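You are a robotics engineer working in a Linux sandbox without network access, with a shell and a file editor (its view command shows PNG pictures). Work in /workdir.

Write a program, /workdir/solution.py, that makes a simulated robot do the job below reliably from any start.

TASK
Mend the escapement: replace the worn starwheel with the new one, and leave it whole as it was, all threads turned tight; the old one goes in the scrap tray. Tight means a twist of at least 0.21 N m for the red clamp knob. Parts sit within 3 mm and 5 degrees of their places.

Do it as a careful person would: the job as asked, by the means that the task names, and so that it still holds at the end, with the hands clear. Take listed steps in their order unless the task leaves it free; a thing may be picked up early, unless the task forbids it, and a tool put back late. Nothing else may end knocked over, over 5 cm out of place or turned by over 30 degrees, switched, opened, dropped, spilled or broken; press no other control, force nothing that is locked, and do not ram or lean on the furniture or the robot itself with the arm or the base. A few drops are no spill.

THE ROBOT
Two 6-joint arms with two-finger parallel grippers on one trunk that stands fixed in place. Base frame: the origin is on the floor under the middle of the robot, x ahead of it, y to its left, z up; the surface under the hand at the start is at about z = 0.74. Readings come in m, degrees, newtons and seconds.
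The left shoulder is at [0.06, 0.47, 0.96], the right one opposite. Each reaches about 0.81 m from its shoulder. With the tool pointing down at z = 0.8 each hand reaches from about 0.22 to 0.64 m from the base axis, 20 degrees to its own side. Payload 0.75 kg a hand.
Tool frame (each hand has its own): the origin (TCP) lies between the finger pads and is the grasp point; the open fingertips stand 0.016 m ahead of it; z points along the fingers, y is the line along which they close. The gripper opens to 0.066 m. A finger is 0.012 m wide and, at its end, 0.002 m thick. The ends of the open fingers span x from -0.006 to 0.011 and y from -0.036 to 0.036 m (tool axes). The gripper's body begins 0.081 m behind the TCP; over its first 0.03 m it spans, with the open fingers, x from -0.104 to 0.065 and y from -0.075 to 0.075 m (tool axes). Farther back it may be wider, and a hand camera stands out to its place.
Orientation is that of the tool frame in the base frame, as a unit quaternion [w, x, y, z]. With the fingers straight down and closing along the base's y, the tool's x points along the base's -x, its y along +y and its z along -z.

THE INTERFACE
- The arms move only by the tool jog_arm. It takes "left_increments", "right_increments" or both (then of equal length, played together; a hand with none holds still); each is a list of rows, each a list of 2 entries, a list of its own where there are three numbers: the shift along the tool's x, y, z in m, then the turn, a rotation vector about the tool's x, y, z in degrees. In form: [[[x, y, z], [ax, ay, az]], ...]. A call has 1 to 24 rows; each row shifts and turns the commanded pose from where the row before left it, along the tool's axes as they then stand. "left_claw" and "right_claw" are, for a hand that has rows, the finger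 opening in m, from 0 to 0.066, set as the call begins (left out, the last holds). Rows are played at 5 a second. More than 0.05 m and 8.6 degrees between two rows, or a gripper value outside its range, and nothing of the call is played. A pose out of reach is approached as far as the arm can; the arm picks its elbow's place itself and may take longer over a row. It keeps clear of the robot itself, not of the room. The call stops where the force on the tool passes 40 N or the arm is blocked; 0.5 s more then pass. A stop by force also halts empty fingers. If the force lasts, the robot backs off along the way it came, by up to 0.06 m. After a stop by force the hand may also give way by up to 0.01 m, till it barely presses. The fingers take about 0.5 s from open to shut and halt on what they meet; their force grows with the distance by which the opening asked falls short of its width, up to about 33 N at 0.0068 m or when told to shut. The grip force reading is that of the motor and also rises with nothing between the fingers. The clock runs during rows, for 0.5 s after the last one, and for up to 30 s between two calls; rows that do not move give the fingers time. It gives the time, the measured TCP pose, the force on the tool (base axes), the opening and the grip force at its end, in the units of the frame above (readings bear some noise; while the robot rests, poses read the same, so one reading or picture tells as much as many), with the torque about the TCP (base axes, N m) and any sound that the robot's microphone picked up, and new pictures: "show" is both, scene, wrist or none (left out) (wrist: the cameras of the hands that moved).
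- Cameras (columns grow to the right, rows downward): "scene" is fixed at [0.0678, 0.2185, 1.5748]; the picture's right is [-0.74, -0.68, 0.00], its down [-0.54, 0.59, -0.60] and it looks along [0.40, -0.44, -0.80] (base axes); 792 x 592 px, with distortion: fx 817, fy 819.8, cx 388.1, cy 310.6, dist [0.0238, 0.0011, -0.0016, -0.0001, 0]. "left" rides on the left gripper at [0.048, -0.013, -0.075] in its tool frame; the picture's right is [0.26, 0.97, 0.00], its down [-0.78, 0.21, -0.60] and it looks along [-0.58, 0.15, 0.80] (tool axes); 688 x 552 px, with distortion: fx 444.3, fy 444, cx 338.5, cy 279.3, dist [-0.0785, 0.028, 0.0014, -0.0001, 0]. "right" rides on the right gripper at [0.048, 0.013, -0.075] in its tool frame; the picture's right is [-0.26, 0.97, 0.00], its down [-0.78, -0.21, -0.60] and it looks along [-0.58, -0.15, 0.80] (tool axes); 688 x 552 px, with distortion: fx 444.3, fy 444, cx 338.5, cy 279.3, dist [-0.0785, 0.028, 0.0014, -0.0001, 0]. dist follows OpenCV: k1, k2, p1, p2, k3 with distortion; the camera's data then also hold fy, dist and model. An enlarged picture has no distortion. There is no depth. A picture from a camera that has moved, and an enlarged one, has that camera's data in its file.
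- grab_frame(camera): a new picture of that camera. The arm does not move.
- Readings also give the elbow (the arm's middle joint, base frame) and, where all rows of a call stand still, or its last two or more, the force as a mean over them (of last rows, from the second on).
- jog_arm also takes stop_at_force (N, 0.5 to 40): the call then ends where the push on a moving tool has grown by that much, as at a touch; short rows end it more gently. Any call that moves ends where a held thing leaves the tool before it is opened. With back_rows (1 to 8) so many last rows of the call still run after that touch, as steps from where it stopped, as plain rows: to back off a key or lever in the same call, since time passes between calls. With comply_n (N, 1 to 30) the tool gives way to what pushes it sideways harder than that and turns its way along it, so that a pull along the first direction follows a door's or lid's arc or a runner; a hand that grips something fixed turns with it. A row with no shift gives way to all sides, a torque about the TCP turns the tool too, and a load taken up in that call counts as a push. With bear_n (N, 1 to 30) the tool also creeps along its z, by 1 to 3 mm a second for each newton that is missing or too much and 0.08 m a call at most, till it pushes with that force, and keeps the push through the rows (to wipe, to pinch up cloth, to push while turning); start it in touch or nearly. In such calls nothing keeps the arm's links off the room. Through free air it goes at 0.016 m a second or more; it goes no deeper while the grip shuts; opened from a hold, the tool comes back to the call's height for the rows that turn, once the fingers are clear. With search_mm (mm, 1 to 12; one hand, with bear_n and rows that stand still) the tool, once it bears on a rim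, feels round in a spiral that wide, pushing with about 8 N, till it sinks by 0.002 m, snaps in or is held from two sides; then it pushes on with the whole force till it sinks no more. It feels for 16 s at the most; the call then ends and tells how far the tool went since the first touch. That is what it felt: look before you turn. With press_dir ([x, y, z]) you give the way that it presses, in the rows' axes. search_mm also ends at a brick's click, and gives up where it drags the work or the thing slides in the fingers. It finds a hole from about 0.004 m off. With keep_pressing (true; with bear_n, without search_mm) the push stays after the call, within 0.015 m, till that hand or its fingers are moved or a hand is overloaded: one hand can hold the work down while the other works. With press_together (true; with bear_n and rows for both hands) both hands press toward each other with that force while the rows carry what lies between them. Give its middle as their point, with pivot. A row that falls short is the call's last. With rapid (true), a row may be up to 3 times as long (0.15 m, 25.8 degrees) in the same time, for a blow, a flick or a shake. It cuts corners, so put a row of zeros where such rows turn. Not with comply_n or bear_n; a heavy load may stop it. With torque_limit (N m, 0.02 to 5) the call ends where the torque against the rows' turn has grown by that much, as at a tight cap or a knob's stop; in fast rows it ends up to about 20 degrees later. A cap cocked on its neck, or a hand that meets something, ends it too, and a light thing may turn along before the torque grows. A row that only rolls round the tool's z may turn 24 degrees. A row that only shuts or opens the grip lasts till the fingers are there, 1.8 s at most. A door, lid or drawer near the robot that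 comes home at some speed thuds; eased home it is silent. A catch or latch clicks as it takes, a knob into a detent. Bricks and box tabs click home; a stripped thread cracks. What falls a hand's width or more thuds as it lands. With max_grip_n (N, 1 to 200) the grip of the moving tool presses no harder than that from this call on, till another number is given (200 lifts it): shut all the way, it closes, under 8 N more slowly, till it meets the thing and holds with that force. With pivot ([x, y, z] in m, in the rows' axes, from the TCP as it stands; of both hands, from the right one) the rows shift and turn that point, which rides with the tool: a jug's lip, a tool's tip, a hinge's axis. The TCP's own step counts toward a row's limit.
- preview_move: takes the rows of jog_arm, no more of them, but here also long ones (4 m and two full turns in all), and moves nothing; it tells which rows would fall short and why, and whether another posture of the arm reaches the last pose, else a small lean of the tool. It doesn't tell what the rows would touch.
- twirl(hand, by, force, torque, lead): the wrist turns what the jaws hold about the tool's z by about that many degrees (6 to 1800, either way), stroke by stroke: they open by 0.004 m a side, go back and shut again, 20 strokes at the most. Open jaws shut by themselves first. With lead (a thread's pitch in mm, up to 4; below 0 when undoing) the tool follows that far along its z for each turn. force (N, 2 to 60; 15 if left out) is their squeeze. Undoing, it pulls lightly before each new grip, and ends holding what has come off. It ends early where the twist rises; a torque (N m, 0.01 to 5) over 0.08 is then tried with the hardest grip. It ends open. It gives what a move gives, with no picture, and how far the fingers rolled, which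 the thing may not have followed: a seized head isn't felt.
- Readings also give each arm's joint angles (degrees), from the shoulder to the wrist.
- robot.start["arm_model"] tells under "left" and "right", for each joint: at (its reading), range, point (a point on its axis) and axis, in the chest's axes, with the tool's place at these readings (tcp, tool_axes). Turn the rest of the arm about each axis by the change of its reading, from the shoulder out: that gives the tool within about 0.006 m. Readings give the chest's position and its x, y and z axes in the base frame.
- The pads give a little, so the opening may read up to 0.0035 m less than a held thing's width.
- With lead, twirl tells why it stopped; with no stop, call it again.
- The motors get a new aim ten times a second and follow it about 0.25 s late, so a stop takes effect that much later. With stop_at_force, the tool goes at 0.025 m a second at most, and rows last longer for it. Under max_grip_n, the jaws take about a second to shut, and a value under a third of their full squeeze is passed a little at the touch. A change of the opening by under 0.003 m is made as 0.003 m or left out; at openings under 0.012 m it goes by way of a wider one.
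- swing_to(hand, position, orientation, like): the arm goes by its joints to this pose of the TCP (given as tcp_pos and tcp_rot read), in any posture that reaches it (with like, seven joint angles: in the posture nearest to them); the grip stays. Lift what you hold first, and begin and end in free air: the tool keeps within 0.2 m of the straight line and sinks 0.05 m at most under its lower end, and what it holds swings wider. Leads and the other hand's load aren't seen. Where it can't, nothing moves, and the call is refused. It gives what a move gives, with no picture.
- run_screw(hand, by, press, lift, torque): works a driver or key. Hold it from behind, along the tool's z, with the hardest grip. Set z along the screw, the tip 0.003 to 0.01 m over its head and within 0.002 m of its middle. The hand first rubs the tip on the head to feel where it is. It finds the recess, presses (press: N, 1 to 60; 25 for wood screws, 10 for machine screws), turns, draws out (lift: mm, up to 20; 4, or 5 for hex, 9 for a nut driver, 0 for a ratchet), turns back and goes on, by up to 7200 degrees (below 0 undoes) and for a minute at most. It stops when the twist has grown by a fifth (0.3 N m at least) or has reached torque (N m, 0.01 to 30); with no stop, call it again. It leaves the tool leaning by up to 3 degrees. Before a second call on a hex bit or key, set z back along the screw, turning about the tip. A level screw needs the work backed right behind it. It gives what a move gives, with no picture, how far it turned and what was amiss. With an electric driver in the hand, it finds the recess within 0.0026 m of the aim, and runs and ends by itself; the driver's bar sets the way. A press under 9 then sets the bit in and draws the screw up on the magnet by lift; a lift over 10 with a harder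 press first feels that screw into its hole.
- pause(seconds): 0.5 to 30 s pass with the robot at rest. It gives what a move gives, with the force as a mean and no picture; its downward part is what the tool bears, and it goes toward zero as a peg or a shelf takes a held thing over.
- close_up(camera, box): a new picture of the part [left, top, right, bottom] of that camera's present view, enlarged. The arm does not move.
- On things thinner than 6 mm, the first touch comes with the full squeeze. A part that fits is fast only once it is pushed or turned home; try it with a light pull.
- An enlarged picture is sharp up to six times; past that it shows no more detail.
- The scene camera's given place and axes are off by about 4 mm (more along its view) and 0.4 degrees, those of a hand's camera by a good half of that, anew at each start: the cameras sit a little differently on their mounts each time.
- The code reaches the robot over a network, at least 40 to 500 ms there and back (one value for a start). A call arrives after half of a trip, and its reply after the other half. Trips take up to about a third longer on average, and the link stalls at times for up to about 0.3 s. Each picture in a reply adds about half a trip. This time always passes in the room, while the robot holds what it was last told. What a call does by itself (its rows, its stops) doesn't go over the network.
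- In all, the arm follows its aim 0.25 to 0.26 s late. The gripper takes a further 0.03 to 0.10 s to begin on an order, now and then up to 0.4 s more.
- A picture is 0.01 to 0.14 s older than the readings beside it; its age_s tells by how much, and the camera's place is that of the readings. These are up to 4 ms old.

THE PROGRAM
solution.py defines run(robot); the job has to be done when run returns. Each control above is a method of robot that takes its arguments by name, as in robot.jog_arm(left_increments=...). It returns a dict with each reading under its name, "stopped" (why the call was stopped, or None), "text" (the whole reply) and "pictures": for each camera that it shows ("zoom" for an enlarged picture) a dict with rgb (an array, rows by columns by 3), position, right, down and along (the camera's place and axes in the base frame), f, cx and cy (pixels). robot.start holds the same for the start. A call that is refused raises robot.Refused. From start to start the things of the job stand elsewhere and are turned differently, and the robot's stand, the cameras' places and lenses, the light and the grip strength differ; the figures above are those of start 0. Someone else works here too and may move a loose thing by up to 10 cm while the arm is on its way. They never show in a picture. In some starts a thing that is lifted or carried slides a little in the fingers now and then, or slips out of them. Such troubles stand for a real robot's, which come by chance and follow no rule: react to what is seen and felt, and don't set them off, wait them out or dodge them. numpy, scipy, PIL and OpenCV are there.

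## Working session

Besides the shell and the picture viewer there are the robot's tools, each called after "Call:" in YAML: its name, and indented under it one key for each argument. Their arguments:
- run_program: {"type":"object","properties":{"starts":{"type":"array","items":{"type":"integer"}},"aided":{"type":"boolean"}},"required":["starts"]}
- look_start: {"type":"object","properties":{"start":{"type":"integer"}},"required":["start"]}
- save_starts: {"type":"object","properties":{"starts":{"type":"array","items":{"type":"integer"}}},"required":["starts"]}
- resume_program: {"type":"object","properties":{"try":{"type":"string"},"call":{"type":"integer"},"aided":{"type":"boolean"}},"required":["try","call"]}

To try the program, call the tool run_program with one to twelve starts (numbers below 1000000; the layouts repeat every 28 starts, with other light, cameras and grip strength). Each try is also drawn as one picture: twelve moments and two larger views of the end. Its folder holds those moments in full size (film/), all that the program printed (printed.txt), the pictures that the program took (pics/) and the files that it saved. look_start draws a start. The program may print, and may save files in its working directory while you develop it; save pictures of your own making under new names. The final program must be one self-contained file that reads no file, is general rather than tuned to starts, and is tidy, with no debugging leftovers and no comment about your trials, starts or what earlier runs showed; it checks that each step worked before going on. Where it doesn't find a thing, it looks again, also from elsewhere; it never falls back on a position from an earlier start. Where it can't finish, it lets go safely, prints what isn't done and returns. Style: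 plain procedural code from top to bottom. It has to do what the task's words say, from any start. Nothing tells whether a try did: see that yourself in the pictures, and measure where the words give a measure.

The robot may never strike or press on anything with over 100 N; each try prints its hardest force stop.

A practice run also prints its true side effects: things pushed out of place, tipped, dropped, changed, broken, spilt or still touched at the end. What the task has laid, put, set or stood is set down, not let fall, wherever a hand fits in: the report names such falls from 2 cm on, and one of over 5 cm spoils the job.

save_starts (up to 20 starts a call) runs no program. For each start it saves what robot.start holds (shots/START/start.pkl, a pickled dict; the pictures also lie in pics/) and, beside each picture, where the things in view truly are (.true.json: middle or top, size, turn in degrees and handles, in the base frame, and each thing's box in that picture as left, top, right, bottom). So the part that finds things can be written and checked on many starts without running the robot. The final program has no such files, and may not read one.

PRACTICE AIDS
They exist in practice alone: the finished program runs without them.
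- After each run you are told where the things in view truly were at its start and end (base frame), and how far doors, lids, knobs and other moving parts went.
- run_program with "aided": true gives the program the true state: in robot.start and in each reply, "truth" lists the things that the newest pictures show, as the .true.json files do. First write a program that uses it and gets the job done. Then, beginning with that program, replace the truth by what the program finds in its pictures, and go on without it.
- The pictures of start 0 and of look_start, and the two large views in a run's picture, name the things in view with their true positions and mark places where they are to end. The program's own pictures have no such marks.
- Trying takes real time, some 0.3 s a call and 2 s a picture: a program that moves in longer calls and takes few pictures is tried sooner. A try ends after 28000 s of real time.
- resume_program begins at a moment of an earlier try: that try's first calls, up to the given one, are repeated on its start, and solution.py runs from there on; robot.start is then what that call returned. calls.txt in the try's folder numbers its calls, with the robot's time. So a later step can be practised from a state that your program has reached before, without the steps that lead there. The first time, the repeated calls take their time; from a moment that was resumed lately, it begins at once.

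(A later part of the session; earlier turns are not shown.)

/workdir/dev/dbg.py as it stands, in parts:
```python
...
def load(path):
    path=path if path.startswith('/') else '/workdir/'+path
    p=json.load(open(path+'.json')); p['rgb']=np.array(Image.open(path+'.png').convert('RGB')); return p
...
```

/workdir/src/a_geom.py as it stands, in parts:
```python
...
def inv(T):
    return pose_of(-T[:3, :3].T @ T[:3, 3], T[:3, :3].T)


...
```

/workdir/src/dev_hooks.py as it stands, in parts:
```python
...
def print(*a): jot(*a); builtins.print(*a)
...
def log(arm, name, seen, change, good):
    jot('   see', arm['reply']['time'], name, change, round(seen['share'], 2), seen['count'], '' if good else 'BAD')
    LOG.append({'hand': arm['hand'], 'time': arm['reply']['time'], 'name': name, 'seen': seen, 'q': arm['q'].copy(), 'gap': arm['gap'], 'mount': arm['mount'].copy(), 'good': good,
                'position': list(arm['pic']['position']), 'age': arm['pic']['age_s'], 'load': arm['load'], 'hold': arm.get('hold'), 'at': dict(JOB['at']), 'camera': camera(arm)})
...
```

```bash
cd /workdir; cat src/f_survey.py src/g_hands.py
```

```text
# ---------------------------------------------------------------- getting about and finding things


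CELL = 0.0025
GRID = np.stack(np.meshgrid(np.arange(0.1, 0.7, CELL), np.arange(-0.45, 0.5, CELL), TABLE, indexing='ij'), -1)[:, :, 0]


def gap_to(job, name, points):
    """The distance from points to a thing's footprint, seen from above."""
    size, p = np.array(PARTS[name]['size'][:2]), np.abs(carry(inv(level(job['at'][name], TABLE)), points)[..., :2])
    return np.linalg.norm(p, axis=-1) - size[0] if size[0] == size[1] else np.linalg.norm((p - size).clip(0), axis=-1)


def span_of(name, W):
    """The lowest and the highest that a thing reaches."""
    heights = carry(W, PARTS[name]['body']['edges'][:, :3])[:, 2]
    return heights.min(), heights.max()


def part_pose(arm):
    return tool(arm) @ arm['hold']


def travel(arm, goal):
    if not move(arm, goal) or np.linalg.norm((tool(arm) - goal)[:3, 3]) > 0.04:
        raise Setback(f"the {arm['hand']} hand met something on its way")


def go(job, arm, goal):
    """Up, across and down: over everything on the way, and no higher than that needs."""
    here, load = tool(arm), arm['load']
    if np.linalg.norm((goal - here)[:2, 3]) > 0.015 or np.linalg.norm(way_to(here, goal)[3:]) > 20 * DEG:
        path = np.linspace(here[:3, 3], goal[:3, 3], 20)
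        width, hang = 0.07, 0.03
        if load:
            width, hang = PARTS[load]['size'][1] + 0.02, max(T[2, 3] - span_of(load, T @ arm['hold'])[0] for T in (here, goal))
        tops = [span_of(name, T)[1] for name, T in job['at'].items() if gap_to(job, name, path).min() < width]
        height = max([TABLE + 0.025, *tops]) + hang + 0.014
        for via in (here, goal):
            if via[2, 3] < height - 0.003:
                travel(arm, raised(via, height - via[2, 3]))
            elif via is goal and here[2, 3] > goal[2, 3] + 0.05:
                travel(arm, raised(via, 0.03))
    travel(arm, goal)


def park(job, arm):
    if not arm['parked']:
        go(job, arm, hand_pose((0.25, 0.34 * arm['side'], TABLE + 0.25), -50 * arm['side']))
        arm['parked'] = True


def call_in(job, arm):
    """One hand works at a time; the other waits aside."""
    park(job, job['arms'][arm is job['arms'][0]])
    arm['parked'] = False


def scene_view(job):
    for arm in job['arms']:
        park(job, arm)
    return dict(job['robot'].grab_frame(camera='scene')['pictures']['scene']), job['scene'], None


def hand_view(job, arm, T):
    call_in(job, arm)
    go(job, arm, T)
    grip(arm, OPEN, show='wrist')
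    calibrate(arm)
    if HOUSING in job['at'] and sight_housing(job, arm):
        map_table(job, picture(arm), camera(arm))
    return picture(arm), camera(arm), arm


def take_bearings(job, arm):
    """Before a hand goes near anything, full views of the housing tell it where it truly is."""
    if not arm['placed']:
        point = job['at'][HOUSING][:3, 3]
        back = max(0.05, np.linalg.norm((point - arm['point'][1])[:2]) - 0.55)
        for height in (0.16, 0.11):
            hand_view(job, arm, hand_pose((*point[:2], TABLE + height), bearing(arm, point)) @ shift(back, 0, 0))
        arm['placed'] = True


def near_views(job, point):
    """Pictures from above a point, each with its camera's pose and its arm."""
    for arm in sorted(job['arms'], key=lambda arm: (arm['parked'], -arm['side'] * point[1])):
        for by, height in ((0, 0.12), (60, 0.11), (-60, 0.11), (0, 0.19)):
            T = hand_pose((*point[:2], TABLE + height), bearing(arm, point) + by) @ shift(0.2 * height, 0, 0)
            if strain(arm, raised(T, -0.03)) < 12:
                take_bearings(job, arm)
                yield hand_view(job, arm, T)


def wide_views(job):
    """Pictures of the whole table: the fixed camera's, then the hands' from high above."""
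    yield scene_view(job)
    for x, y, yaw in ((0.28, 0.06, -10), (0.28, 0.24, -10), (0.42, 0.2, -90)):
        for arm in job['arms']:
            yield hand_view(job, arm, hand_pose((x, y * arm['side'], TABLE + 0.22), yaw * arm['side'], -8))


def candidates(job, name, pic, C, z):
    """The places of the patches of a thing's colour, those nearest to its last place first."""
    part, near = PARTS[name], job['at'].get(name, job['at'].get(HOUSING, shift(0.4, 0, 0)))[:3, 3]
    places = [p for p, area in patches(pic, C, part['hue'], z + part['size'][2] / 2) if 0.15 < area / part['area'] < 2.5 and np.linalg.norm((p - near)[:2]) < 0.45]
    return [shift(p[0], p[1], z) for p in sorted(places, key=lambda p: np.linalg.norm((p - near)[:2]))[:4]]


def find_housing(job, first):
    body = joined(PARTS[HOUSING]['body'], *[placed(PARTS[name]['body'], PARTS[name]['seat']) for name in seated(job)])
    for pic, C, arm in chain([(first, job['scene'], None)], wide_views(job)):
        for W in candidates(job, GUARD, pic, C, TABLE + 0.04):
            T0, others = inv(C) @ level(W, TABLE), screens(job, C, [], arm)
            T0 = sweep(pic, body, turned(T0, range(0, 360, 6)), others, pixels(pic, T0, 0.035))[0]
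            seen = fit(pic, body, T0, spread([15] * 3, [4, 4, 6] if arm else [0.5, 0.5, 6]), others)
            note('   find housing', tw(C @ seen['pose']), seen['share'], seen['count'])  # DEV
            if seen['share'] > 0.45 and seen['count'] > 150:
                W = job['at'][HOUSING] = level(C @ seen['pose'], TABLE)
                job['at'].update({name: seat_of(job, name) for name in seated(job)})
                if not arm:
                    job['scene'] = shift(*(W - C @ seen['pose'])[:3, 3]) @ C
                return
    raise RuntimeError('the escapement was not found')


def supported(job, name, W):
    """Whether a part could truly lie at W, within reach: its picture on the leaflet could not."""
    under = [span_of(other, T)[1] for other, T in job['at'].items() if other != name and gap_to(job, other, W[:3, 3]) < PARTS[name]['size'][1]]
    reach = min(np.linalg.norm((W[:3, 3] - arm['point'][1])[:2]) for arm in job['arms'])
    return -0.006 < span_of(name, W)[0] - TABLE < max([TABLE, *under]) - TABLE + 0.006 and reach < REACH + 0.04


def spot(job, name, pic, C, arm):
    """Look for a thing at every patch of its colour; note where it is, and what it rests on."""
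    part, others, finds = PARTS[name], screens(job, C, [name], arm), []
    loose = arm and name != TRAY
    for z in (TABLE, TABLE + 0.035) if loose else (TABLE,):
        for W in candidates(job, name, pic, C, z):
            if z == TABLE or gap_to(job, HOUSING, W[:3, 3]) < 0.02:
                poses = turned(inv(C) @ W, np.arange(0, part['period'] / len(part['twins']), 6))
                T0 = sweep(pic, part['body'], poses, others, pixels(pic, poses[0], 0.004 + 0.5 * part['size'][1]))[0]
                finds.append(fit_part(pic, name, T0, spread([15] * 3, [12] * 3) if loose else spread([8, 8, 6], [2, 2, 10]), others, 0.004 if loose else 0))
                note('   spot', name, tw(C @ finds[-1]['pose']), finds[-1]['share'], finds[-1]['count'])  # DEV
    finds = [seen for seen in finds if seen['share'] > 0.6 and seen['count'] > 50 and (not loose or supported(job, name, C @ seen['pose']))]
    if not finds:
        return False
    W = C @ best(finds)['pose']
    if name in job['at']:
        off = yaw_of(W) - yaw_of(job['at'][name])
        W = W @ turn('z', wrapped(off, part['period']) - off)
    job['at'][name], job['place'][name] = resting(job, name, W) if loose else (level(W, TABLE), ON_TABLE)
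    return True


def resting(job, name, W):
    """What a part at this pose rests on, and its pose made true to that."""
    off = to_twist(inv(seat_of(job, name)) @ W)
    if tilt_of(W) < 4 and np.hypot(*off[:2]) < 0.002 and -0.002 < off[2] < (0.009 if name == KNOB else 0.002):
        return level(W, W[2, 3]), SEATED
    if tilt_of(W) < 4 and W[2, 3] < TRAY_FLOOR + 0.005 and TRAY in job['at'] and gap_to(job, TRAY, W[:3, 3]) == 0:
        return level(W, TRAY_FLOOR), IN_TRAY
    if tilt_of(W) < 3 and abs(W[2, 3] - TABLE) < 0.003:
        return level(W, TABLE), ON_TABLE
    return W, ASTRAY


def find(job, name):
    views = [near_views(job, job['at'][name][:3, 3])] if name in job['at'] else []
    if not any(spot(job, name, *view) for group in views + [wide_views(job)] for view in group):
        raise RuntimeError(f'the {name} was not found')


def map_table(job, pic, C):
    """Mark the cells in which a picture shows the plain table top that surrounds the housing."""
    X = carry(inv(C), GRID.reshape(-1, 3))
    uv = project(pic, X).reshape(*GRID.shape[:2], 2).astype(np.float32)
    _, saturation, bright = cv2.split(cv2.remap(colours(pic), uv, None, cv2.INTER_NEAREST))
    bright = cv2.GaussianBlur(bright, (0, 0), 0.8)
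    ring = (np.abs(gap_to(job, HOUSING, GRID) - 0.04) < 0.02) & (saturation < 0.15) & (bright > 0.6)
    if ring.sum() > 300:
        bright /= np.median(bright[ring])
        even = cv2.morphologyEx(bright, cv2.MORPH_GRADIENT, np.ones((3, 3))) < 0.1
        plain = even & (saturation < 0.15) & (np.abs(bright - 1) < 0.3) & (X[:, 2] > 0.05).reshape(even.shape)
        labels = cv2.connectedComponents(plain.astype(np.uint8), connectivity=4)[1]
        touching = np.bincount(labels[ring & plain], minlength=labels.max() + 1) > 40
        job['table'] |= cv2.morphologyEx(touching[labels].astype(np.uint8), cv2.MORPH_CLOSE, np.ones((5, 5))) > 0


def look_round(job, pic):
    """The fixed camera tells where the table is bare, and whether something on it has been moved."""
    map_table(job, pic, job['scene'])
    for name in [name for name, place in job['place'].items() if place == ON_TABLE]:
        last = job['at'].get(name)
        if spot(job, name, pic, job['scene'], None) and last is not None and not 0.015 < np.linalg.norm((job['at'][name] - last)[:2, 3]) < 0.2:
            job['at'][name] = last


def free_spots(job, name):
    """Level poses on the bare table with room for a part and the fingers, the handiest first. The way there had better not lead over small parts."""
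    W, size = job['at'][HOUSING], PARTS[name]['size']
    room = cv2.distanceTransform(job['table'].astype(np.uint8), cv2.DIST_L2, 5) * CELL + 0.008
    handy = np.linalg.norm(GRID - W[:3, 3], axis=-1) + 0.6 * (GRID[..., 0] - W[0, 3] + 0.05).clip(0) + 3 * (STAND + 0.115 - GRID[..., 0]).clip(0)
    for other in [other for other in job['at'] if other != name]:
        room = np.minimum(room, gap_to(job, other, GRID) - 0.006)
        if other != HOUSING and job['place'][other] != SEATED:
            passing = np.min([gap_to(job, other, GRID + s * (W[:3, 3] - GRID)) for s in np.linspace(0, 0.8, 8)], 0)
            handy += 2 * (size[1] - passing).clip(0)
    spots = []
    for yaw in (0, 90, -90) if name == GUARD else (0,):
        along = np.round((W @ turn('z', yaw))[:2, 1] * (size[1] - size[0]) / CELL).astype(int)
        spare = np.min([np.roll(room, k * along, (0, 1)) for k in (-1, 0, 1)], 0) - size[0] - 0.016
        cost = handy - 3 * spare.clip(None, 0.015) + abs(yaw) / 3000
        fits, facing = spare[::4, ::4] > 0, turn('z', yaw_of(W) + yaw)
        spots += [(c, shift(*p) @ facing) for c, p in zip(cost[::4, ::4][fits], GRID[::4, ::4][fits])]
    return [T for _, T in sorted(spots, key=lambda item: item[0])]

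# ---------------------------------------------------------------- handling


def opening_for(name):
    return min(OPEN, PARTS[name]['width'] + 0.015)


def holding(arm, name):
    return abs(arm['gap'] - PARTS[name]['width'] + 0.001) < 0.003 and not arm['slipped']


def grasp_pose(name, W, yaw, lean):
    x, z, height = PARTS[name]['hold']
    tipped = from_twist(np.r_[carry(W, [0, 0, height + 0.1 * MM * abs(lean)]), unit(np.cross((0, 0, 1), W[:3, 2])) * tilt_of(W) * DEG])
    return tipped @ hand_pose((0, 0, 0), yaw, lean) @ shift(-x, 0, -z)


def crowding(job, name, T):
    """How many points of the open hand touch the table or come within 2 mm of another thing's side."""
    half = opening_for(name) / 2
    corners = [(x, side * (half + y), z) for side in (1, -1) for x in (-0.03, 0, 0.03) for y, z in ((0.045, -0.04), (0.042, -0.081))]
    corners += [(x, y, -0.081) for x in (-0.104, 0.065) for y in (-0.075, 0, 0.075)]
    points = carry(raised(T, 0.0015), np.vstack([fingers_shape(2 * half)['edges'][::6, :3], corners]))
    near = points[:, 2] < TABLE + 0.002
    for other, W in job['at'].items():
        if other != name and (other != TRAY or gap_to(job, TRAY, T[:3, 3]) > 0):
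            P = carry(inv(W), points)
            near |= np.any([(P @ planes[:, :3].T < planes[:, 3] + 0.002).all(1) for planes in PARTS[other]['body']['solids']], 0)
    return near.sum()


def grasps(job, name, W, crowded=True):
    """The ways to take a part at W: their cost, arm, yaw and lean, and the tool's pose on the part. Only a wheel is readily taken aslant."""
    ways, wheel = [], name in (WORN, NEW)
    for arm in job['arms']:
        ahead = bearing(arm, W[:3, 3]) // 15 * 15
        for yaw in yaw_of(W) + np.array([90, -90]) if name == GUARD else ahead + np.arange(-75, 91, 15):
            failures = sum(hand == arm['hand'] and abs(wrapped(yaw - tried)) < 20 for hand, tried in job['tried'])
            for lean in (0, 5, 10, 15, -12) if wheel else (0, 12, -12):
                T = grasp_pose(name, W, yaw, lean)
                cost = strain(arm, T) + 2 * failures + (0 if wheel else abs(lean))
                if cost < np.inf:
                    ways.append({'cost': cost + (2 * crowding(job, name, T) if crowded else 0), 'arm': arm, 'yaw': yaw, 'lean': lean, 'on': inv(W) @ T})
    return ways


def easiest(ways, goals=None):
    """The cost of the easiest grasp, with that of the easiest goal for it, and that grasp."""
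    costs = [way['cost'] + (strain(way['arm'], np.array(goals) @ way['on']).min() if goals else 0) for way in ways]
    return min(zip(costs, ways), key=lambda item: item[0], default=(np.inf, None))


def take_hold(job, arm, name, yaw, lean):
    """Come down on a part in steps, looking at each, and shut the fingers on it."""
    take_bearings(job, arm)
    call_in(job, arm)
    job['tried'].append((arm['hand'], yaw))
    first, place = job['at'][name], job['place'][name]

    def goal(height):
        W = job['at'][name]
        return grasp_pose(name, W, yaw + wrapped(yaw_of(W) - yaw_of(first)) * (name == GUARD), lean) @ shift(0, 0, -height)
    go(job, arm, raised(goal(0), 0.06))
    grip(arm, opening_for(name), show='wrist')
    calibrate(arm)
    for height in (0.035, 0.022, 0, None):
        anchored = sight_housing(job, arm)
        if not sight(job, arm, name) and not (anchored and place == SEATED and name != KNOB):
            raise Setback(f'the {name} is not where it was')
        if np.linalg.norm((job['at'][name] - first)[:2, 3]) > 0.03:
            raise Setback(f'the {name} has been moved')
        if height is not None:
            settle(arm, goal(height), 2 * MM if height else 1 * MM)
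    note('   grasp miss', way_to(tool(arm), goal(0))[:3] / MM)  # DEV
    if np.linalg.norm((tool(arm) - goal(0))[:3, 3]) > 0.004:
        raise Setback(f'the fingers did not get round the {name}')
    shut_on(job, arm, name)
    job['tried'].clear()


def shut_on(job, arm, name):
    grip(arm, 0)
    say(arm, '   gripped')  # DEV
    if not holding(arm, name):
        raise Setback(f'the fingers missed the {name}')
    arm['hold'] = inv(tool(arm)) @ job['at'][name]
    arm['hold'][1, 3] -= carry(arm['hold'], [0, 0, PARTS[name]['hold'][2]])[1]


def lift(job, arm, name):
    by = 0.012 + (PARTS[name]['entry'] if job['place'][name] == SEATED and name != KNOB else 0)
    arm['load'], start = name, tool(arm)
    del job['at'][name], job['place'][name]
    for height in (0.4 * by, by):
        move(arm, raised(start, height), pace=0.006, free=False)
        say(arm, '   lifted')  # DEV
    look_at_both(job, arm)


def look_at_both(job, arm):
    """Where the hand is and how its load sits; False if the load is felt but not seen."""
    sight_housing(job, arm)
    if not holding(arm, arm['load']):
        raise Setback(f"the {arm['load']} is no longer in the fingers")
    return sight_load(job, arm)


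def lower(arm, goal):
    """Down past a pose until something bears the load; gives how far above the pose that was."""
    for past in (0.004, 0.008, 0.012, 0.016):
        move(arm, raised(goal, -past), pace=0.006, free=False)
        above = tool(arm)[2, 3] - goal[2, 3]
        note('      lower', past, way_to(tool(arm), goal)[:3] / MM, arm['reply'][arm['hand'] + '_force'])  # DEV
        if above + past > 0.003:
            break
    relax(arm)
    return above


def let_go(job, arm, name, W, place):
    job['at'][name], job['place'][name], arm['load'] = W, place, None
    grip(arm, opening_for(name))
    move(arm, tool(arm) @ shift(0, 0, -0.035), pace=0.012, show='wrist')
    sight_housing(job, arm)
    if not sight(job, arm, name):
        raise Setback(f'the {name} is not seen {place}')


def nearest_goal(arm, goals):
    costs = strain(arm, np.array(goals) @ inv(arm['hold']))
    if costs.min() == np.inf:
        raise Setback(f"the {arm['load']} is held so that its place is out of reach")
    return goals[costs.argmin()]


def over_tray(job, arm, W):
    """Look at the tray before going into it; gives W moved to its middle."""
    for height in (0.05, 0.09, 0.09):
        go(job, arm, raised(W @ inv(arm['hold']), height) @ shift(0.3 * height, 0, 0))
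        seen = sight(job, arm, TRAY)
        if not seen:
            spot(job, TRAY, picture(arm), camera(arm), arm)
        W = shift(*(job['at'][TRAY] - W)[:2, 3], 0) @ W
        if seen:
            return W
    raise Setback(f'the {TRAY} is not where it was')


def set_down(job, arm, W, place):
    if place == IN_TRAY:
        W = over_tray(job, arm, W)
    go(job, arm, raised(W @ inv(arm['hold']), 0.025))
    seen = look_at_both(job, arm)
    settle(arm, raised(W @ inv(arm['hold']), 0.010), 3 * MM)
    if lower(arm, W @ inv(arm['hold'])) > 0.009 and seen:
        job['table'] &= np.linalg.norm(GRID - W[:3, 3], axis=-1) > 0.03
        raise Setback(f"something is in the way under the {arm['load']}")
    let_go(job, arm, arm['load'], level(part_pose(arm), W[2, 3]), place)


def aim_for(arm, W):
    """The tool's pose that brings the held part to W. The knob is turned by the wrist, so there the hand stays plumb."""
    T = W @ inv(arm['hold'])
    if arm['load'] == KNOB:
        T = hand_pose(T[:3, 3], yaw_of(T @ DOWN))
        T = shift(*(W - T @ arm['hold'])[:3, 3]) @ T
    return T


def off_seat(arm, seat):
    """How far the held part's holes are beside their pegs, and how high it is above its seat."""
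    miss = to_twist(inv(seat) @ part_pose(arm))
    lever = {KNOB: 0, GUARD: 0.044}.get(arm['load'], 0.006)
    return np.hypot(abs(miss[0]) + lever * abs(miss[5]), miss[1]), miss[2]


def look_closely(job, arm):
    if not look_at_both(job, arm):
        raise Setback(f"the {arm['load']} is not seen well enough in the fingers")


def insert(job, arm, seat):
    """Hover over the pegs until the camera shows the holes in line, then go down; where it lands on them, try again beside that."""
    name, entry = arm['load'], PARTS[arm['load']]['entry']
    go(job, arm, aim_for(arm, raised(seat, entry + 0.014)))
    look_closely(job, arm)
    for dx, dy in ((0, 0), (0, 0), (0.7, 0), (-0.7, 0), (0, 0.7), (0, -0.7)):
        aim = seat @ shift(dx * MM, dy * MM, 0)
        for _ in range(4):
            settle(arm, aim_for(arm, raised(aim, entry + 0.004)), 0.7 * MM)
            look_closely(job, arm)
            note('   hover', np.array(off_seat(arm, aim)) / MM, tw(inv(seat) @ part_pose(arm)))  # DEV
            if off_seat(arm, aim)[0] < 0.7 * MM:
                break
        for height in np.arange(entry + 0.001, -0.007, -0.003):
            move(arm, aim_for(arm, raised(aim, height)), pace=0.003, free=False, wiggle=1)
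            note('      down', height / MM, tw(inv(seat) @ part_pose(arm)), arm['reply'][arm['hand'] + '_force'])  # DEV
            if off_seat(arm, seat)[1] - height > 0.0045:
                break
        look_closely(job, arm)
        note('   stopped', tw(inv(seat) @ part_pose(arm)))  # DEV
        home = off_seat(arm, seat)[1] < (entry - 0.001 if name == KNOB else 0.0015)
        relax(arm)
        if home:
            return
        move(arm, raised(tool(arm), entry + 0.004 - off_seat(arm, seat)[1]), pace=0.004, free=False)
    raise Setback(f'the {name} does not go home')
```

```bash
cd /workdir; cat src/h_task.py src/dev_hooks.py; cat dev/digest.py
```

```text
# ---------------------------------------------------------------- the job


STROKE = 160
FIRM, ENOUGH = 0.38, 0.30


def regrip_knob(job, arm, to):
    relax(arm)
    grip(arm, opening_for(KNOB))
    roll(arm, to, show='wrist')
    sight_housing(job, arm)
    if not sight(job, arm, KNOB):
        raise Setback(f'the {KNOB} is not seen on its stud')
    note('   knob height', (job['at'][KNOB] - seat_of(job, KNOB))[:3, 3] / MM)  # DEV
    settle(arm, grasp_pose(KNOB, job['at'][KNOB], yaw_of(tool(arm) @ DOWN), 0), 1 * MM)
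    shut_on(job, arm, KNOB)


def knob_height(job):
    return job['at'][KNOB][2, 3] - seat_of(job, KNOB)[2, 3]


def comes_off(arm):
    start = tool(arm)
    move(arm, raised(start, 0.006), pace=0.003, free=False)
    note('   rise', (tool(arm) - start)[:3, 3] / MM, arm['reply'][arm['hand'] + '_force'])  # DEV
    return tool(arm)[2, 3] - start[2, 3] > 0.0012


def unscrew(job, arm):
    for _ in range(14):
        roll(arm, STROKE)
        if knob_height(job) > 0.003 and comes_off(arm):
            return
        regrip_knob(job, arm, -STROKE)
    raise Setback(f'the {KNOB} does not come off')


def twist_on(arm):
    return arm['reply'][arm['hand'] + '_wrist_torque'][2]


def tighten(arm):
    """Turn on in short steps while reading the twist; gives the most that it reached."""
    peak, loaded = 0, 0
    while peak < FIRM and loaded < 40 and roll_of(arm) > -STROKE:
        slack = twist_on(arm) < 0.1
        play(arm, turned(arm['aim'], [3, 6] if slack and peak < 0.1 else [2]), still=2)
        peak, loaded = max(peak, twist_on(arm)), loaded + (not slack)
        note('      twist', roll_of(arm), twist_on(arm), arm['gap'])  # DEV
    return peak


def bear_down(arm, z):
    """Until its thread has caught, the knob is pressed lightly on the stud; z is the hand's height when it last rested there."""
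    move(arm, raised(tool(arm), z - tool(arm)[2, 3] - 0.003), pace=0.003, free=False)


def screw_home(job, arm):
    """Stroke by stroke, the camera following the knob down its thread, until it is tight on the guard."""
    for stroke in range(14):
        height, z = knob_height(job), tool(arm)[2, 3]
        if stroke > 3 and height > 0.0055:
            break
        if height > 0.005:
            bear_down(arm, z)
        free = roll(arm, -STROKE, 6 if height < 0.0016 else 23, torque_limit=0.15)
        say(arm, '   stroke')  # DEV
        if tool(arm)[2, 3] > z + 0.001:
            bear_down(arm, z)
        peak = 0 if free else tighten(arm)
        if peak > ENOUGH:
            relax(arm)
            let_go(job, arm, KNOB, raised(seat_of(job, KNOB), max(0, height - 0.0005)), SEATED)
            note('   TIGHT', peak, knob_height(job) / MM)  # DEV
            job['tight'] = knob_height(job) < 0.0015
            if job['tight']:
                return print(f'The {KNOB} was turned tight with {peak:.2f} N m.')
            take_hold(job, arm, KNOB, bearing(arm, job['at'][KNOB][:3, 3]), 0)
            break
        regrip_knob(job, arm, STROKE)
    unscrew(job, arm)
    lift(job, arm, KNOB)
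    raise Setback(f'the {KNOB} did not run down its thread')


def goals_for(job, name, place):
    if place == IN_TRAY:
        return turned(level(job['at'][TRAY], TRAY_FLOOR), range(0, 360, 15))
    return turned(seat_of(job, name), range(0, 360, {NEW: 90, GUARD: 360, KNOB: 15}[name]))


def onward(job, name, W, goals, crowded=True):
    """The easiest way from W straight to a goal. The knob goes on its stud only in a plumb hand."""
    return easiest([way for way in grasps(job, name, W, crowded) if name != KNOB or way['lean'] == 0], goals)


def least_cost(job, name, ways, goals):
    return easiest(ways)[0] + (easiest(grasps(job, name, goals[0], False))[0] if goals else 0)


def way_by_table(job, name, ways, goals=None):
    """The handiest free spot of the table that one of the grasps reaches with ease, and from which the goals can be reached.
    Gives the cost of the whole way, the grasp and the poses at that spot."""
    least, found = least_cost(job, name, ways, goals), (np.inf, None, None)
    for W in free_spots(job, name):
        poses = turned(W, [0] if name == GUARD else range(0, 360, 15))
        cost, way = easiest(ways, poses)
        if goals and cost < found[0] - 1:
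            cost += onward(job, name, W, goals, False)[0]
        if cost < found[0] - 1:
            found = cost, way, poses
        if cost < least + (5 if goals else 3):
            break
    return found


def set_aside(job, arm):
    name = arm['load']
    move(arm, raised(tool(arm), 0.02), pace=0.006, free=False)
    _, way, poses = way_by_table(job, name, [{'cost': 0, 'arm': arm, 'on': inv(arm['hold'])}])
    if not way:
        raise RuntimeError(f'there is no room within reach for the {name}')
    set_down(job, arm, nearest_goal(arm, poses), ON_TABLE)


def plan(job, name, place):
    """A grasp, its goals and their place: the part's own, or a spot of the table if no hand reaches both ends with ease."""
    W = job['at'][name]
    ways, goals = grasps(job, name, W), None if place == ON_TABLE else goals_for(job, name, place)
    cost, way = onward(job, name, W, goals) if goals else (np.inf, None)
    if cost < least_cost(job, name, ways, goals) + 7:
        return way, goals, place
    for _ in chain([None], wide_views(job) if ways else []):
        detour, first, poses = way_by_table(job, name, ways, goals)
        if way or first:
            return (way, goals, place) if cost < detour + 4 else (first, poses, ON_TABLE)
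    raise RuntimeError(f'no way within reach was found for the {name}')


def transfer(job, name, place):
    look_round(job, scene_view(job)[0])
    for lost in [other for other in job['place'] if other not in job['at']]:
        find(job, lost)
    way, goals, reached = plan(job, name, place)
    arm = way['arm']
    note('PLAN', name, reached, arm['hand'], way['yaw'], way['lean'], tw(goals[0]))  # DEV
    take_hold(job, arm, name, way['yaw'], way['lean'])
    if name == KNOB and job['place'][KNOB] == SEATED:
        if place == SEATED:
            return screw_home(job, arm)
        job['tight'] = False
        unscrew(job, arm)
    lift(job, arm, name)
    check(job, name + ' held')  # DEV
    W = nearest_goal(arm, goals)
    if reached != SEATED:
        return set_down(job, arm, W, reached)
    insert(job, arm, W)
    check(job, name + ' in')  # DEV
    W = level(part_pose(arm), part_pose(arm)[2, 3] if name == KNOB else W[2, 3])
    if name != KNOB:
        return let_go(job, arm, name, W, SEATED)
    job['at'][KNOB], job['place'][KNOB], arm['load'] = W, SEATED, None
    screw_home(job, arm)


def recover(job, name):
    """After a setback: empty the fingers, draw them clear, and find the part again."""
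    for arm in job['arms']:
        if arm['load'] and holding(arm, arm['load']):
            set_aside(job, arm)
        elif not arm['parked']:
            if arm['load']:
                job['at'][arm['load']], job['place'][arm['load']] = part_pose(arm), ASTRAY
            arm['load'], arm['slipped'], arm['placed'] = None, False, False
            grip(arm, min(OPEN, arm['gap'] + 0.014))
            move(arm, raised(tool(arm), 0.04), pace=0.012)
            find(job, name)


def done(job, name, place):
    return job['place'].get(name) == place and ((name, place) != (KNOB, SEATED) or job['tight'])


def bring(job, name, place):
    shaken = False
    for _ in range(12):
        try:
            if shaken:
                recover(job, name)
                shaken = False
                check(job, 'recovered')  # DEV
            if not done(job, name, place):
                transfer(job, name, place)
                check(job, name + ' ' + job['place'][name])  # DEV
            if done(job, name, place):
                return
        except Setback as setback:
            print(f'Trying again: {setback}.')
            check(job, 'setback')  # DEV
            shaken = True
    raise RuntimeError(f'the {name} could not be put {place}')


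def inspect(job):
    unseen = [NEW, GUARD, KNOB]
    for _, _, arm in near_views(job, job['at'][HOUSING][:3, 3]):
        unseen = [name for name in unseen if not sight(job, arm, name)]
        if not unseen:
            return
    raise RuntimeError(f"the {' and the '.join(unseen)} could not be seen in place")


def withdraw(job, arm):
    """Whatever is still held is lowered until it rests; then the hand opens and goes aside."""
    if arm['load'] and holding(arm, arm['load']):
        drop = span_of(arm['load'], part_pose(arm))[0] - TABLE + 0.008
        move(arm, raised(tool(arm), -drop), pace=0.005, free=False, stop_at_force=15)
    arm['load'] = None
    if not arm['parked']:
        grip(arm, min(OPEN, arm['gap'] + 0.014))
        move(arm, raised(tool(arm), 0.03), pace=0.012)
        park(job, arm)


STEPS = [(KNOB, ON_TABLE), (GUARD, ON_TABLE), (WORN, IN_TRAY), (NEW, SEATED), (GUARD, SEATED), (KNOB, SEATED)]


def run(robot):
    job = {'robot': robot, 'arms': [make_arm(robot, hand) for hand in ('left', 'right')], 'at': {}, 'tried': [], 'tight': True,
           'place': {KNOB: SEATED, GUARD: SEATED, WORN: SEATED, NEW: ON_TABLE, TRAY: ON_TABLE},
           'scene': stated_pose(robot.start['pictures']['scene']), 'table': np.zeros(GRID.shape[:2], bool)}
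    begin(job)  # DEV
    try:
        first = dict(robot.start['pictures']['scene'])
        find_housing(job, first)
        look_round(job, first)
        for name, place in STEPS:
            bring(job, name, place)
        inspect(job)
        print('The escapement is mended.')
    except (Setback, RuntimeError, robot.Refused) as trouble:
        print(f'Stopped: {trouble}.')
        for name, place in STEPS[2:]:
            if not done(job, name, place):
                print(f"Not done: the {name} is not {'tight ' * (name == KNOB)}{place}.")
    for arm in sorted(job['arms'], key=lambda arm: arm['parked']):
        try:
            withdraw(job, arm)
        except (Setback, robot.Refused) as trouble:
            print(f"The {arm['hand']} hand could not be taken aside: {trouble}.")
    finish(job)  # DEV

import pickle
np.set_printoptions(precision=2, suppress=True, linewidth=200, legacy='1.25')
LOG, CALLS, COUNT = [], [], [0]
import builtins
NOTES = None
def jot(*a): builtins.print(*a, file=NOTES, flush=True)
def print(*a): jot(*a); builtins.print(*a)
def note(*a): jot(*[round(float(x), 3) if isinstance(x, float) else x for x in a])
def remark(arm):
    r = arm['reply']; h = arm['hand']
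    CALLS.append({'hand': h, 'time': r['time'], 'q': arm['q'].copy(), 'aim': arm.get('dev_aim'), 'force': r[h + '_force'], 'torque': r[h + '_wrist_torque'], 'gap': arm['gap'], 'load': arm['load'], 'stopped': r['stopped'], 'truth': r.get('truth')})
    extra = [l for l in r['text'].split('\n') if l and not l.startswith(('left', 'right', 'chest', 'time', 'picture', 'Picture', 'stopped', 'truth', 'stops so far'))]
    extra += [l[:200] for l in r['text'].split('\n') if 'out of reach' in l]
    if extra or r['stopped']: jot('   !!', r['time'], h, r['stopped'], extra)
def tw(T):
    v = to_twist(T); return np.round(np.r_[v[:3] * 1000, np.degrees(v[3:])], 2)
def say(arm, tag):
    r = arm['reply']; h = arm['hand']
    jot(tag, 't', r['time'], 'tool', tool(arm)[:3, 3] * 1000, 'J', r[h + '_joint angles'], 'F', r[h + '_force'], r[h + '_wrist_torque'], 'gap', r[h + '_finger_gap'], r[h + '_grip_force'])
def log(arm, name, seen, change, good):
    jot('   see', arm['reply']['time'], name, change, round(seen['share'], 2), seen['count'], '' if good else 'BAD')
    LOG.append({'hand': arm['hand'], 'time': arm['reply']['time'], 'name': name, 'seen': seen, 'q': arm['q'].copy(), 'gap': arm['gap'], 'mount': arm['mount'].copy(), 'good': good,
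                'position': list(arm['pic']['position']), 'age': arm['pic']['age_s'], 'load': arm['load'], 'hold': arm.get('hold'), 'at': dict(JOB['at']), 'camera': camera(arm)})
class Counted:
    def __init__(self, robot): self.robot, self.start, self.Refused = robot, robot.start, robot.Refused
    def __getattr__(self, name):
        def call(**k):
            COUNT[0] += 1
            return getattr(self.robot, name)(**k)
        return call
def begin(job):
    global JOB, NOTES
    NOTES = open('notes.txt', 'w')
    JOB = job
    job['robot'] = Counted(job['robot'])
    for arm in job['arms']: arm['robot'] = job['robot']
def state_of(job):
    s = {k: v for k, v in job.items() if k not in ('robot', 'arms')}
    s['arms'] = [{k: v for k, v in a.items() if k not in ('robot', 'pic', 'reply')} for a in job['arms']]
    return s
def check(job, tag):
    jot('=====', tag, 'call', COUNT[0], ' '.join(f"{n.split()[0]}:{T[0,3]*1000:.0f},{T[1,3]*1000:.0f},{T[2,3]*1000:.0f},{yaw_of(T):.0f}" for n, T in job['at'].items()))
    pickle.dump(state_of(job), open(f'state_{COUNT[0]}.pkl', 'wb'))
    finish(job)
def finish(job):
    pickle.dump({'log': LOG, 'calls': CALLS, 'state': state_of(job)}, open('log.pkl', 'wb'))
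def zoom(job, arm, P, half):
    pic = picture(arm); u, v = project(pic, carry(inv(camera(arm)), [P]))[0]
    u = int(np.clip(u, half * 1.25, 688 - half * 1.25)); v = int(np.clip(v, half, 552 - half))
    job['robot'].close_up(camera=arm['hand'], box=[int(u - half * 1.25), v - half, int(u + half * 1.25), v + half])
import sys,re,glob,collections
import numpy as np
for d in sorted(sum([glob.glob(f'/workdir/runs/{a}*') for a in sys.argv[1:]],[]), key=lambda d:(d.split('/')[-1][:3],int(d.split('start')[-1]))):
    L=(open(d+'/notes.txt').read() if glob.glob(d+'/notes.txt') else open(d+'/printed.txt').read()).split('\n')
    sh=collections.defaultdict(list)
    for l in L:
        m=re.match(r'\s+see ([\d.]+) (.*?) \[(.*)\] ([\d.]+) (\d+) ?(BAD)?',l)
        if m and not m[6]: sh[m[2].replace(' starwheel','').replace('red clamp ','').replace('yellow ','')].append(float(m[4]))
    print('##',d.split('/')[-1],' '.join(f'{k}:{min(v):.2f}' for k,v in sh.items()),'| hovers',sum('hover' in l for l in L),'stops',[re.sub(r'\s+',' ',l)[8:] for l in L if l.startswith('   stopped')])
    print('   plans',[' '.join(re.match(r'PLAN (\w+) .* (?:on|in) the (\w+) (\w+) (\S+) (\S+)',l).groups()) for l in L if l.startswith('PLAN')])
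    bad=[l for l in L if 'BAD' in l]
    if bad: print('   BAD:',[' '.join(re.match(r'\s+see ([\d.]+) (.*?) \[.*\] ([\d.]+ \d+)',l).groups()) for l in bad][:14])
    for l in L:
        if ('!!' in l and 'torque grew' not in l) or l.startswith(('Trying','Stopped','Not done','Traceback','The ')) or 'Error' in l: print('  ',l.strip()[:190])
```

```bash
cd /workdir; ls runs | tail -14; for s in 14 16; do d=$(ls -d runs/021*start$s); echo == $d; grep -nE "hover|stopped|PLAN|=====" $d/notes.txt | cut -c1-170; done
```

```text
019_start17
020_start1
021_start1
021_start14
021_start16
021_start17
021_start19
021_start20
021_start22
021_start24
021_start25
021_start26
021_start27
021_start6
== runs/021_start14
6:PLAN red clamp knob on the table right 60.0 0 [280.    10.   740.     0.     0.     0.18]
72:===== red clamp knob held call 71 housing:388,11,740,0 yellow:388,11,774,0 worn:388,11,766,0 new:304,88,740,54 scrap:524,-164,740,108
79:===== red clamp knob on the table call 80 housing:388,11,740,0 yellow:388,11,774,0 worn:388,11,766,0 new:304,88,740,54 scrap:524,-164,740,108 red:282,12,740,0
84:PLAN yellow guard on the table left -89.822 0 [390.   150.   740.     0.     0.    90.18]
108:===== yellow guard held call 100 housing:388,11,740,0 worn:388,11,766,0 new:304,88,740,54 scrap:524,-164,740,108 red:282,12,740,0
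115:===== yellow guard on the table call 109 housing:388,11,740,0 worn:388,11,766,0 new:304,88,740,54 scrap:524,-164,740,108 red:282,12,740,0 yellow:391,149,740,90
122:PLAN worn starwheel in the tray right 60.0 5 [ 523.99 -164.25  744.      0.      0.    107.73]
141:===== worn starwheel held call 125 housing:388,11,740,0 new:304,88,740,54 scrap:524,-164,740,108 red:282,12,740,0 yellow:391,149,740,90
150:===== worn starwheel in the tray call 137 housing:388,11,740,0 new:304,88,740,54 scrap:520,-162,740,108 red:282,12,740,0 yellow:391,149,740,90 worn:520,-163,744,-27
157:PLAN new starwheel on the housing left -90.0 0 [387.52  10.98 766.     0.     0.     0.18]
177:===== new starwheel held call 154 housing:388,11,740,0 scrap:520,-162,740,108 red:282,12,740,0 yellow:391,149,740,90 worn:520,-163,744,-27
185:   hover [ 0.37 20.79] [-0.34 -0.   20.79  0.18  0.1   0.28]
192:   stopped [-0.58 -0.68 12.98 -0.15  0.03  0.36]
196:   hover [ 0.58 18.99] [ 0.5   0.24 18.99  0.09 -0.09 -0.34]
203:   stopped [-0.85 -0.94 13.1  -0.36  0.17  0.21]
209:   hover [ 0.63 20.55] [ 0.25 -0.42 20.55  0.01  0.08 -0.23]
220:   stopped [-0.25 -0.52 -0.91  0.72 -1.1  -0.13]
221:===== new starwheel in call 192 housing:388,11,740,0 scrap:520,-162,740,108 red:282,12,740,0 yellow:391,149,740,90 worn:520,-163,744,-27
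224:===== new starwheel on the housing call 194 housing:388,11,740,0 scrap:520,-162,740,108 red:282,12,740,0 yellow:391,149,740,90 worn:520,-163,744,-27 new:388,11,766,90
230:PLAN yellow guard on the housing left 0.478 0 [387.52  10.98 774.     0.     0.     0.18]
249:===== yellow guard held call 210 housing:388,11,740,0 scrap:520,-162,740,108 red:282,12,740,0 worn:520,-163,744,-27 new:388,11,766,90
258:   hover [ 1.13 24.02] [-0.22  1.11 24.02  0.25  0.05  0.04]
263:   hover [ 0.82 23.96] [ 0.22 -0.77 23.96 -0.26 -0.06  0.1 ]
268:   hover [ 0.6  24.45] [ 0.51 -0.08 24.45  0.01 -0.09  0.11]
281:   stopped [ 0.66 -0.73 -0.01  0.13 -0.05  0.29]
282:===== yellow guard in call 236 housing:388,11,740,0 scrap:520,-162,740,108 red:282,12,740,0 worn:520,-163,744,-27 new:388,11,766,90
285:===== yellow guard on the housing call 238 housing:388,11,740,0 scrap:520,-162,740,108 red:282,12,740,0 worn:520,-163,744,-27 new:388,11,766,90 yellow:388,10,774,0
289:PLAN red clamp knob on the housing right 60.0 0 [387.66 -33.12 785.     0.     0.     0.18]
310:===== red clamp knob held call 256 housing:388,11,740,0 scrap:520,-162,740,108 worn:520,-163,744,-27 new:388,11,766,90 yellow:388,10,774,0
319:   hover [ 1.63 14.29] [ 0.81  1.42 14.29  0.37  0.07  0.52]
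324:   hover [ 0.18 12.11] [ 0.12 -0.14 12.11 -0.07  0.37 -0.18]
331:   stopped [-0.34 -0.51  6.17  0.42  0.2   0.39]
332:===== red clamp knob in call 273 housing:388,11,740,0 scrap:520,-162,740,108 worn:520,-163,744,-27 new:388,11,766,90 yellow:388,10,774,0
379:   !! 690.6 right stopped in row 19 (right hand): the torque grew by the amount asked; the commanded pose is now the measured one []
403:===== red clamp knob on the housing call 345 housing:388,11,740,0 scrap:520,-162,740,108 worn:520,-163,744,-27 new:388,11,766,90 yellow:388,10,774,0 red:388,-34,785,2
== runs/021_start16
6:PLAN red clamp knob on the table left -45.0 0 [330.    60.   740.     0.     0.     0.36]
77:===== red clamp knob held call 78 housing:438,60,740,0 yellow:438,60,774,0 worn:438,60,766,0 new:506,245,740,35 scrap:497,-165,740,103
85:===== red clamp knob on the table call 89 housing:438,60,740,0 yellow:438,60,774,0 worn:438,60,766,0 new:506,245,740,35 scrap:497,-165,740,103 red:330,59,740,-15
88:PLAN yellow guard on the table left -89.638 0 [320.   -50.   740.     0.     0.     0.36]
108:===== yellow guard held call 106 housing:438,60,740,0 worn:438,60,766,0 new:506,245,740,35 scrap:497,-165,740,103 red:330,59,740,-15
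115:===== yellow guard on the table call 115 housing:438,60,740,0 worn:438,60,766,0 new:506,245,740,35 scrap:497,-165,740,103 red:330,59,740,-15 yellow:322,-50,740,0
122:PLAN worn starwheel on the table left -45.0 0 [280.   110.   740.     0.     0.     0.36]
144:===== worn starwheel held call 134 housing:438,60,740,0 new:506,245,740,35 scrap:497,-165,740,103 red:330,59,740,-15 yellow:322,-50,740,0
151:===== worn starwheel on the table call 143 housing:438,60,740,0 new:506,245,740,35 scrap:497,-165,740,103 red:330,59,740,-15 yellow:322,-50,740,0 worn:281,107,740,-14
159:PLAN worn starwheel in the tray right 75.0 15 [ 496.68 -165.23  744.      0.      0.    102.78]
185:===== worn starwheel held call 166 housing:438,60,740,0 new:506,245,740,35 scrap:497,-165,740,103 red:330,59,740,-15 yellow:322,-50,740,0
194:===== worn starwheel in the tray call 179 housing:438,60,740,0 new:506,245,740,35 scrap:496,-166,740,103 red:330,59,740,-15 yellow:322,-50,740,0 worn:498,-164,744,-47
201:PLAN new starwheel on the housing left -15.0 0 [437.82  60.33 766.     0.     0.     0.36]
222:===== new starwheel held call 197 housing:438,60,740,0 scrap:496,-166,740,103 red:330,59,740,-15 yellow:322,-50,740,0 worn:498,-164,744,-47
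229:   hover [ 0.62 19.44] [-0.09  0.61 19.44  0.13  0.25  0.17]
236:   stopped [ 1.11 -1.12 13.63 -0.12 -0.1  -0.42]
243:   hover [ 0.55 20.92] [ 0.52 -0.19 20.92 -0.05 -0.04  0.04]
250:   stopped [ 0.78 -0.69 13.17  0.18  0.26  0.09]
254:   hover [ 0.64 20.21] [ 0.62  0.63 20.21  0.23 -0.01  0.17]
261:   stopped [ 1.4  -1.27 13.68  0.26  0.63 -0.01]
265:   hover [ 0.93 20.16] [-1.52 -0.42 20.16 -0.05  0.19 -0.12]
272:   hover [ 0.2  19.76] [-0.64  0.18 19.76 -0.03 -0.08 -0.26]
283:   stopped [ 0.65 -0.48 -0.52  0.46 -0.01  0.39]
284:===== new starwheel in call 249 housing:438,60,740,0 scrap:496,-166,740,103 red:330,59,740,-15 yellow:322,-50,740,0 worn:498,-164,744,-47
287:===== new starwheel on the housing call 251 housing:438,60,740,0 scrap:496,-166,740,103 red:330,59,740,-15 yellow:322,-50,740,0 worn:498,-164,744,-47 new:438,60,766,1
293:PLAN yellow guard on the housing left -89.878 0 [437.82  60.33 774.     0.     0.     0.36]
315:===== yellow guard held call 270 housing:438,60,740,0 scrap:496,-166,740,103 red:330,59,740,-15 worn:498,-164,744,-47 new:438,60,766,1
324:   hover [ 1.46 24.46] [ 1.05  0.97 24.46 -0.01  0.08  0.06]
328:   hover [ 0.35 25.38] [-0.18  0.25 25.38  0.27 -0.08 -0.1 ]
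341:   stopped [ 0.73 -0.46  0.09  0.07 -0.06  0.16]
342:===== yellow guard in call 292 housing:438,60,740,0 scrap:496,-166,740,103 red:330,59,740,-15 worn:498,-164,744,-47 new:438,60,766,1
345:===== yellow guard on the housing call 294 housing:438,60,740,0 scrap:496,-166,740,103 red:330,59,740,-15 worn:498,-164,744,-47 new:438,60,766,1 yellow:439,60,774,1
347:PLAN red clamp knob on the housing left -60.0 0 [438.1   16.23 785.     0.     0.     0.36]
368:===== red clamp knob held call 312 housing:438,60,740,0 scrap:496,-166,740,103 worn:498,-164,744,-47 new:438,60,766,1 yellow:439,60,774,1
376:   hover [ 0.38 12.74] [ 0.31 -0.23 12.74 -1.78 -0.12 -0.11]
383:   stopped [-0.09  0.24  5.78 -0.42 -0.23 -0.04]
384:===== red clamp knob in call 325 housing:438,60,740,0 scrap:496,-166,740,103 worn:498,-164,744,-47 new:438,60,766,1 yellow:439,60,774,1
430:   !! 664.1 left stopped in row 17 (left hand): the torque grew by the amount asked; the commanded pose is now the measured one []
445:===== red clamp knob on the housing call 387 housing:438,60,740,0 scrap:496,-166,740,103 worn:498,-164,744,-47 new:438,60,766,1 yellow:439,60,774,1 red:438,16,785,-23
```

```bash
cd /workdir; cat > dev/seatcheck.py <<'E'
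import sys,glob,pickle,re,numpy as np
np.set_printoptions(precision=2,suppress=True,linewidth=200)
for d in sorted(glob.glob(f'/workdir/runs/{sys.argv[1]}*')):
    L=pickle.load(open(d+'/log.pkl','rb'))
    tr={}
    for c in L['calls']:
        for t in (c['truth'] or []): tr[t['name']]=t
    if len(sys.argv)>2: print(tr); break
    at=L['state']['at']; H=at['housing']
    def rel(n): 
        T=np.linalg.inv(H)@at[n]; return np.r_[T[:3,3]*1000,np.degrees(np.arctan2(T[1,0],T[0,0]))]
    notes=open(d+'/notes.txt').read()
    print(d.split('/')[-1],'guard',rel('yellow guard'),'new',rel('new starwheel'),re.findall(r'TIGHT.*',notes))
E
python dev/seatcheck.py 021; python dev/seatcheck.py 021_start22 x | cut -c1-2500
```

```text
021_start1 guard [ 0.21 -0.49 34.    0.14] new [-0.39 -0.07 26.   -0.21] ['TIGHT 0.4 0.157']
021_start14 guard [ 0.56 -0.73 34.    0.29] new [ 0.52 -0.35 26.   89.86] ['TIGHT 0.38 -0.106']
021_start16 guard [ 0.73 -0.56 34.    0.16] new [ 0.65 -0.48 26.    0.39] ['TIGHT 0.4 0.079']
021_start17 guard [ 0.3   0.02 34.    0.33] new [ 0.33  0.01 26.   90.99] ['TIGHT 0.43 0.364']
021_start19 guard [ 0.6   0.24 34.    0.36] new [ 0.85 -0.63 26.   90.46] ['TIGHT 0.38 -0.632']
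021_start20 guard [ 0.56  0.7  34.   -0.08] new [ 0.66  0.94 26.   90.15] ['TIGHT 0.4 0.766']
021_start22 guard [ 0.22 -0.   34.    0.64] new [ 0.47 -0.79 26.    1.29] ['TIGHT 0.4 -0.246']
021_start24 guard [ 0.34 -0.4  34.    0.27] new [ 0.15 -0.28 26.    0.09] ['TIGHT 0.39 -0.293']
021_start25 guard [ 0.53 -0.64 34.    0.5 ] new [ 0.69 -0.38 26.    0.32] ['TIGHT 0.38 0.374']
021_start26 guard [ 0.47 -0.23 34.    0.16] new [ 0.51  0.05 26.   89.79] ['TIGHT 0.43 0.081']
021_start27 guard [ 0.42  0.01 34.    0.13] new [ 0.5  -0.28 26.   89.96] ['TIGHT 0.39 0.241']
021_start6 guard [ 0.19 -0.36 34.    0.45] new [ 0.43 -0.39 26.   89.66] ['TIGHT 0.38 0.188']
{'new starwheel': {'name': 'new starwheel', 'centre': [0.44, -0.03, 0.781], 'size': [0.055, 0.055, 0.03], 'yaw': -89.0, 'tilt': 0, 'foot_top_z': [0.766, 0.796]}, 'yellow guard': {'name': 'yellow guard', 'centre': [0.44, -0.03, 0.779], 'size': [0.112, 0.05, 0.011], 'yaw': -90.0, 'tilt': 0, 'foot_top_z': [0.774, 0.785]}, 'red clamp knob': {'name': 'red clamp knob', 'centre': [0.44, -0.074, 0.797], 'size': [0.029, 0.029, 0.024], 'yaw': -51.0, 'tilt': 0, 'foot_top_z': [0.785, 0.809]}, 'worn starwheel': {'name': 'worn starwheel', 'centre': [0.518, -0.246, 0.759], 'size': [0.055, 0.055, 0.03], 'yaw': -113.0, 'tilt': 0, 'foot_top_z': [0.744, 0.774]}, 'scrap': {'name': 'scrap', 'top': [0.517, -0.247, 0.744], 'size': [0.114, 0.094], 'yaw': -99.0}, 'scrap tray': {'name': 'scrap tray', 'centre': [0.517, -0.247, 0.754], 'size': [0.12, 0.1, 0.028], 'yaw': -99.0, 'tilt': 0, 'foot_top_z': [0.74, 0.768]}, 'leaflet': {'name': 'leaflet', 'centre': [0.782, -0.174, 0.873], 'size': [0.42, 0.193, 0.265], 'yaw': -95.0, 'tilt': 0, 'foot_top_z': [0.74, 1.005]}, 'blue gripper unit': {'name': 'blue gripper unit', 'centre': [0.529, -0.515, 0.765],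 'size': [0.041, 0.04, 0.05], 'yaw': 98.0, 'tilt': 0, 'foot_top_z': [0.74, 0.79]}}
```

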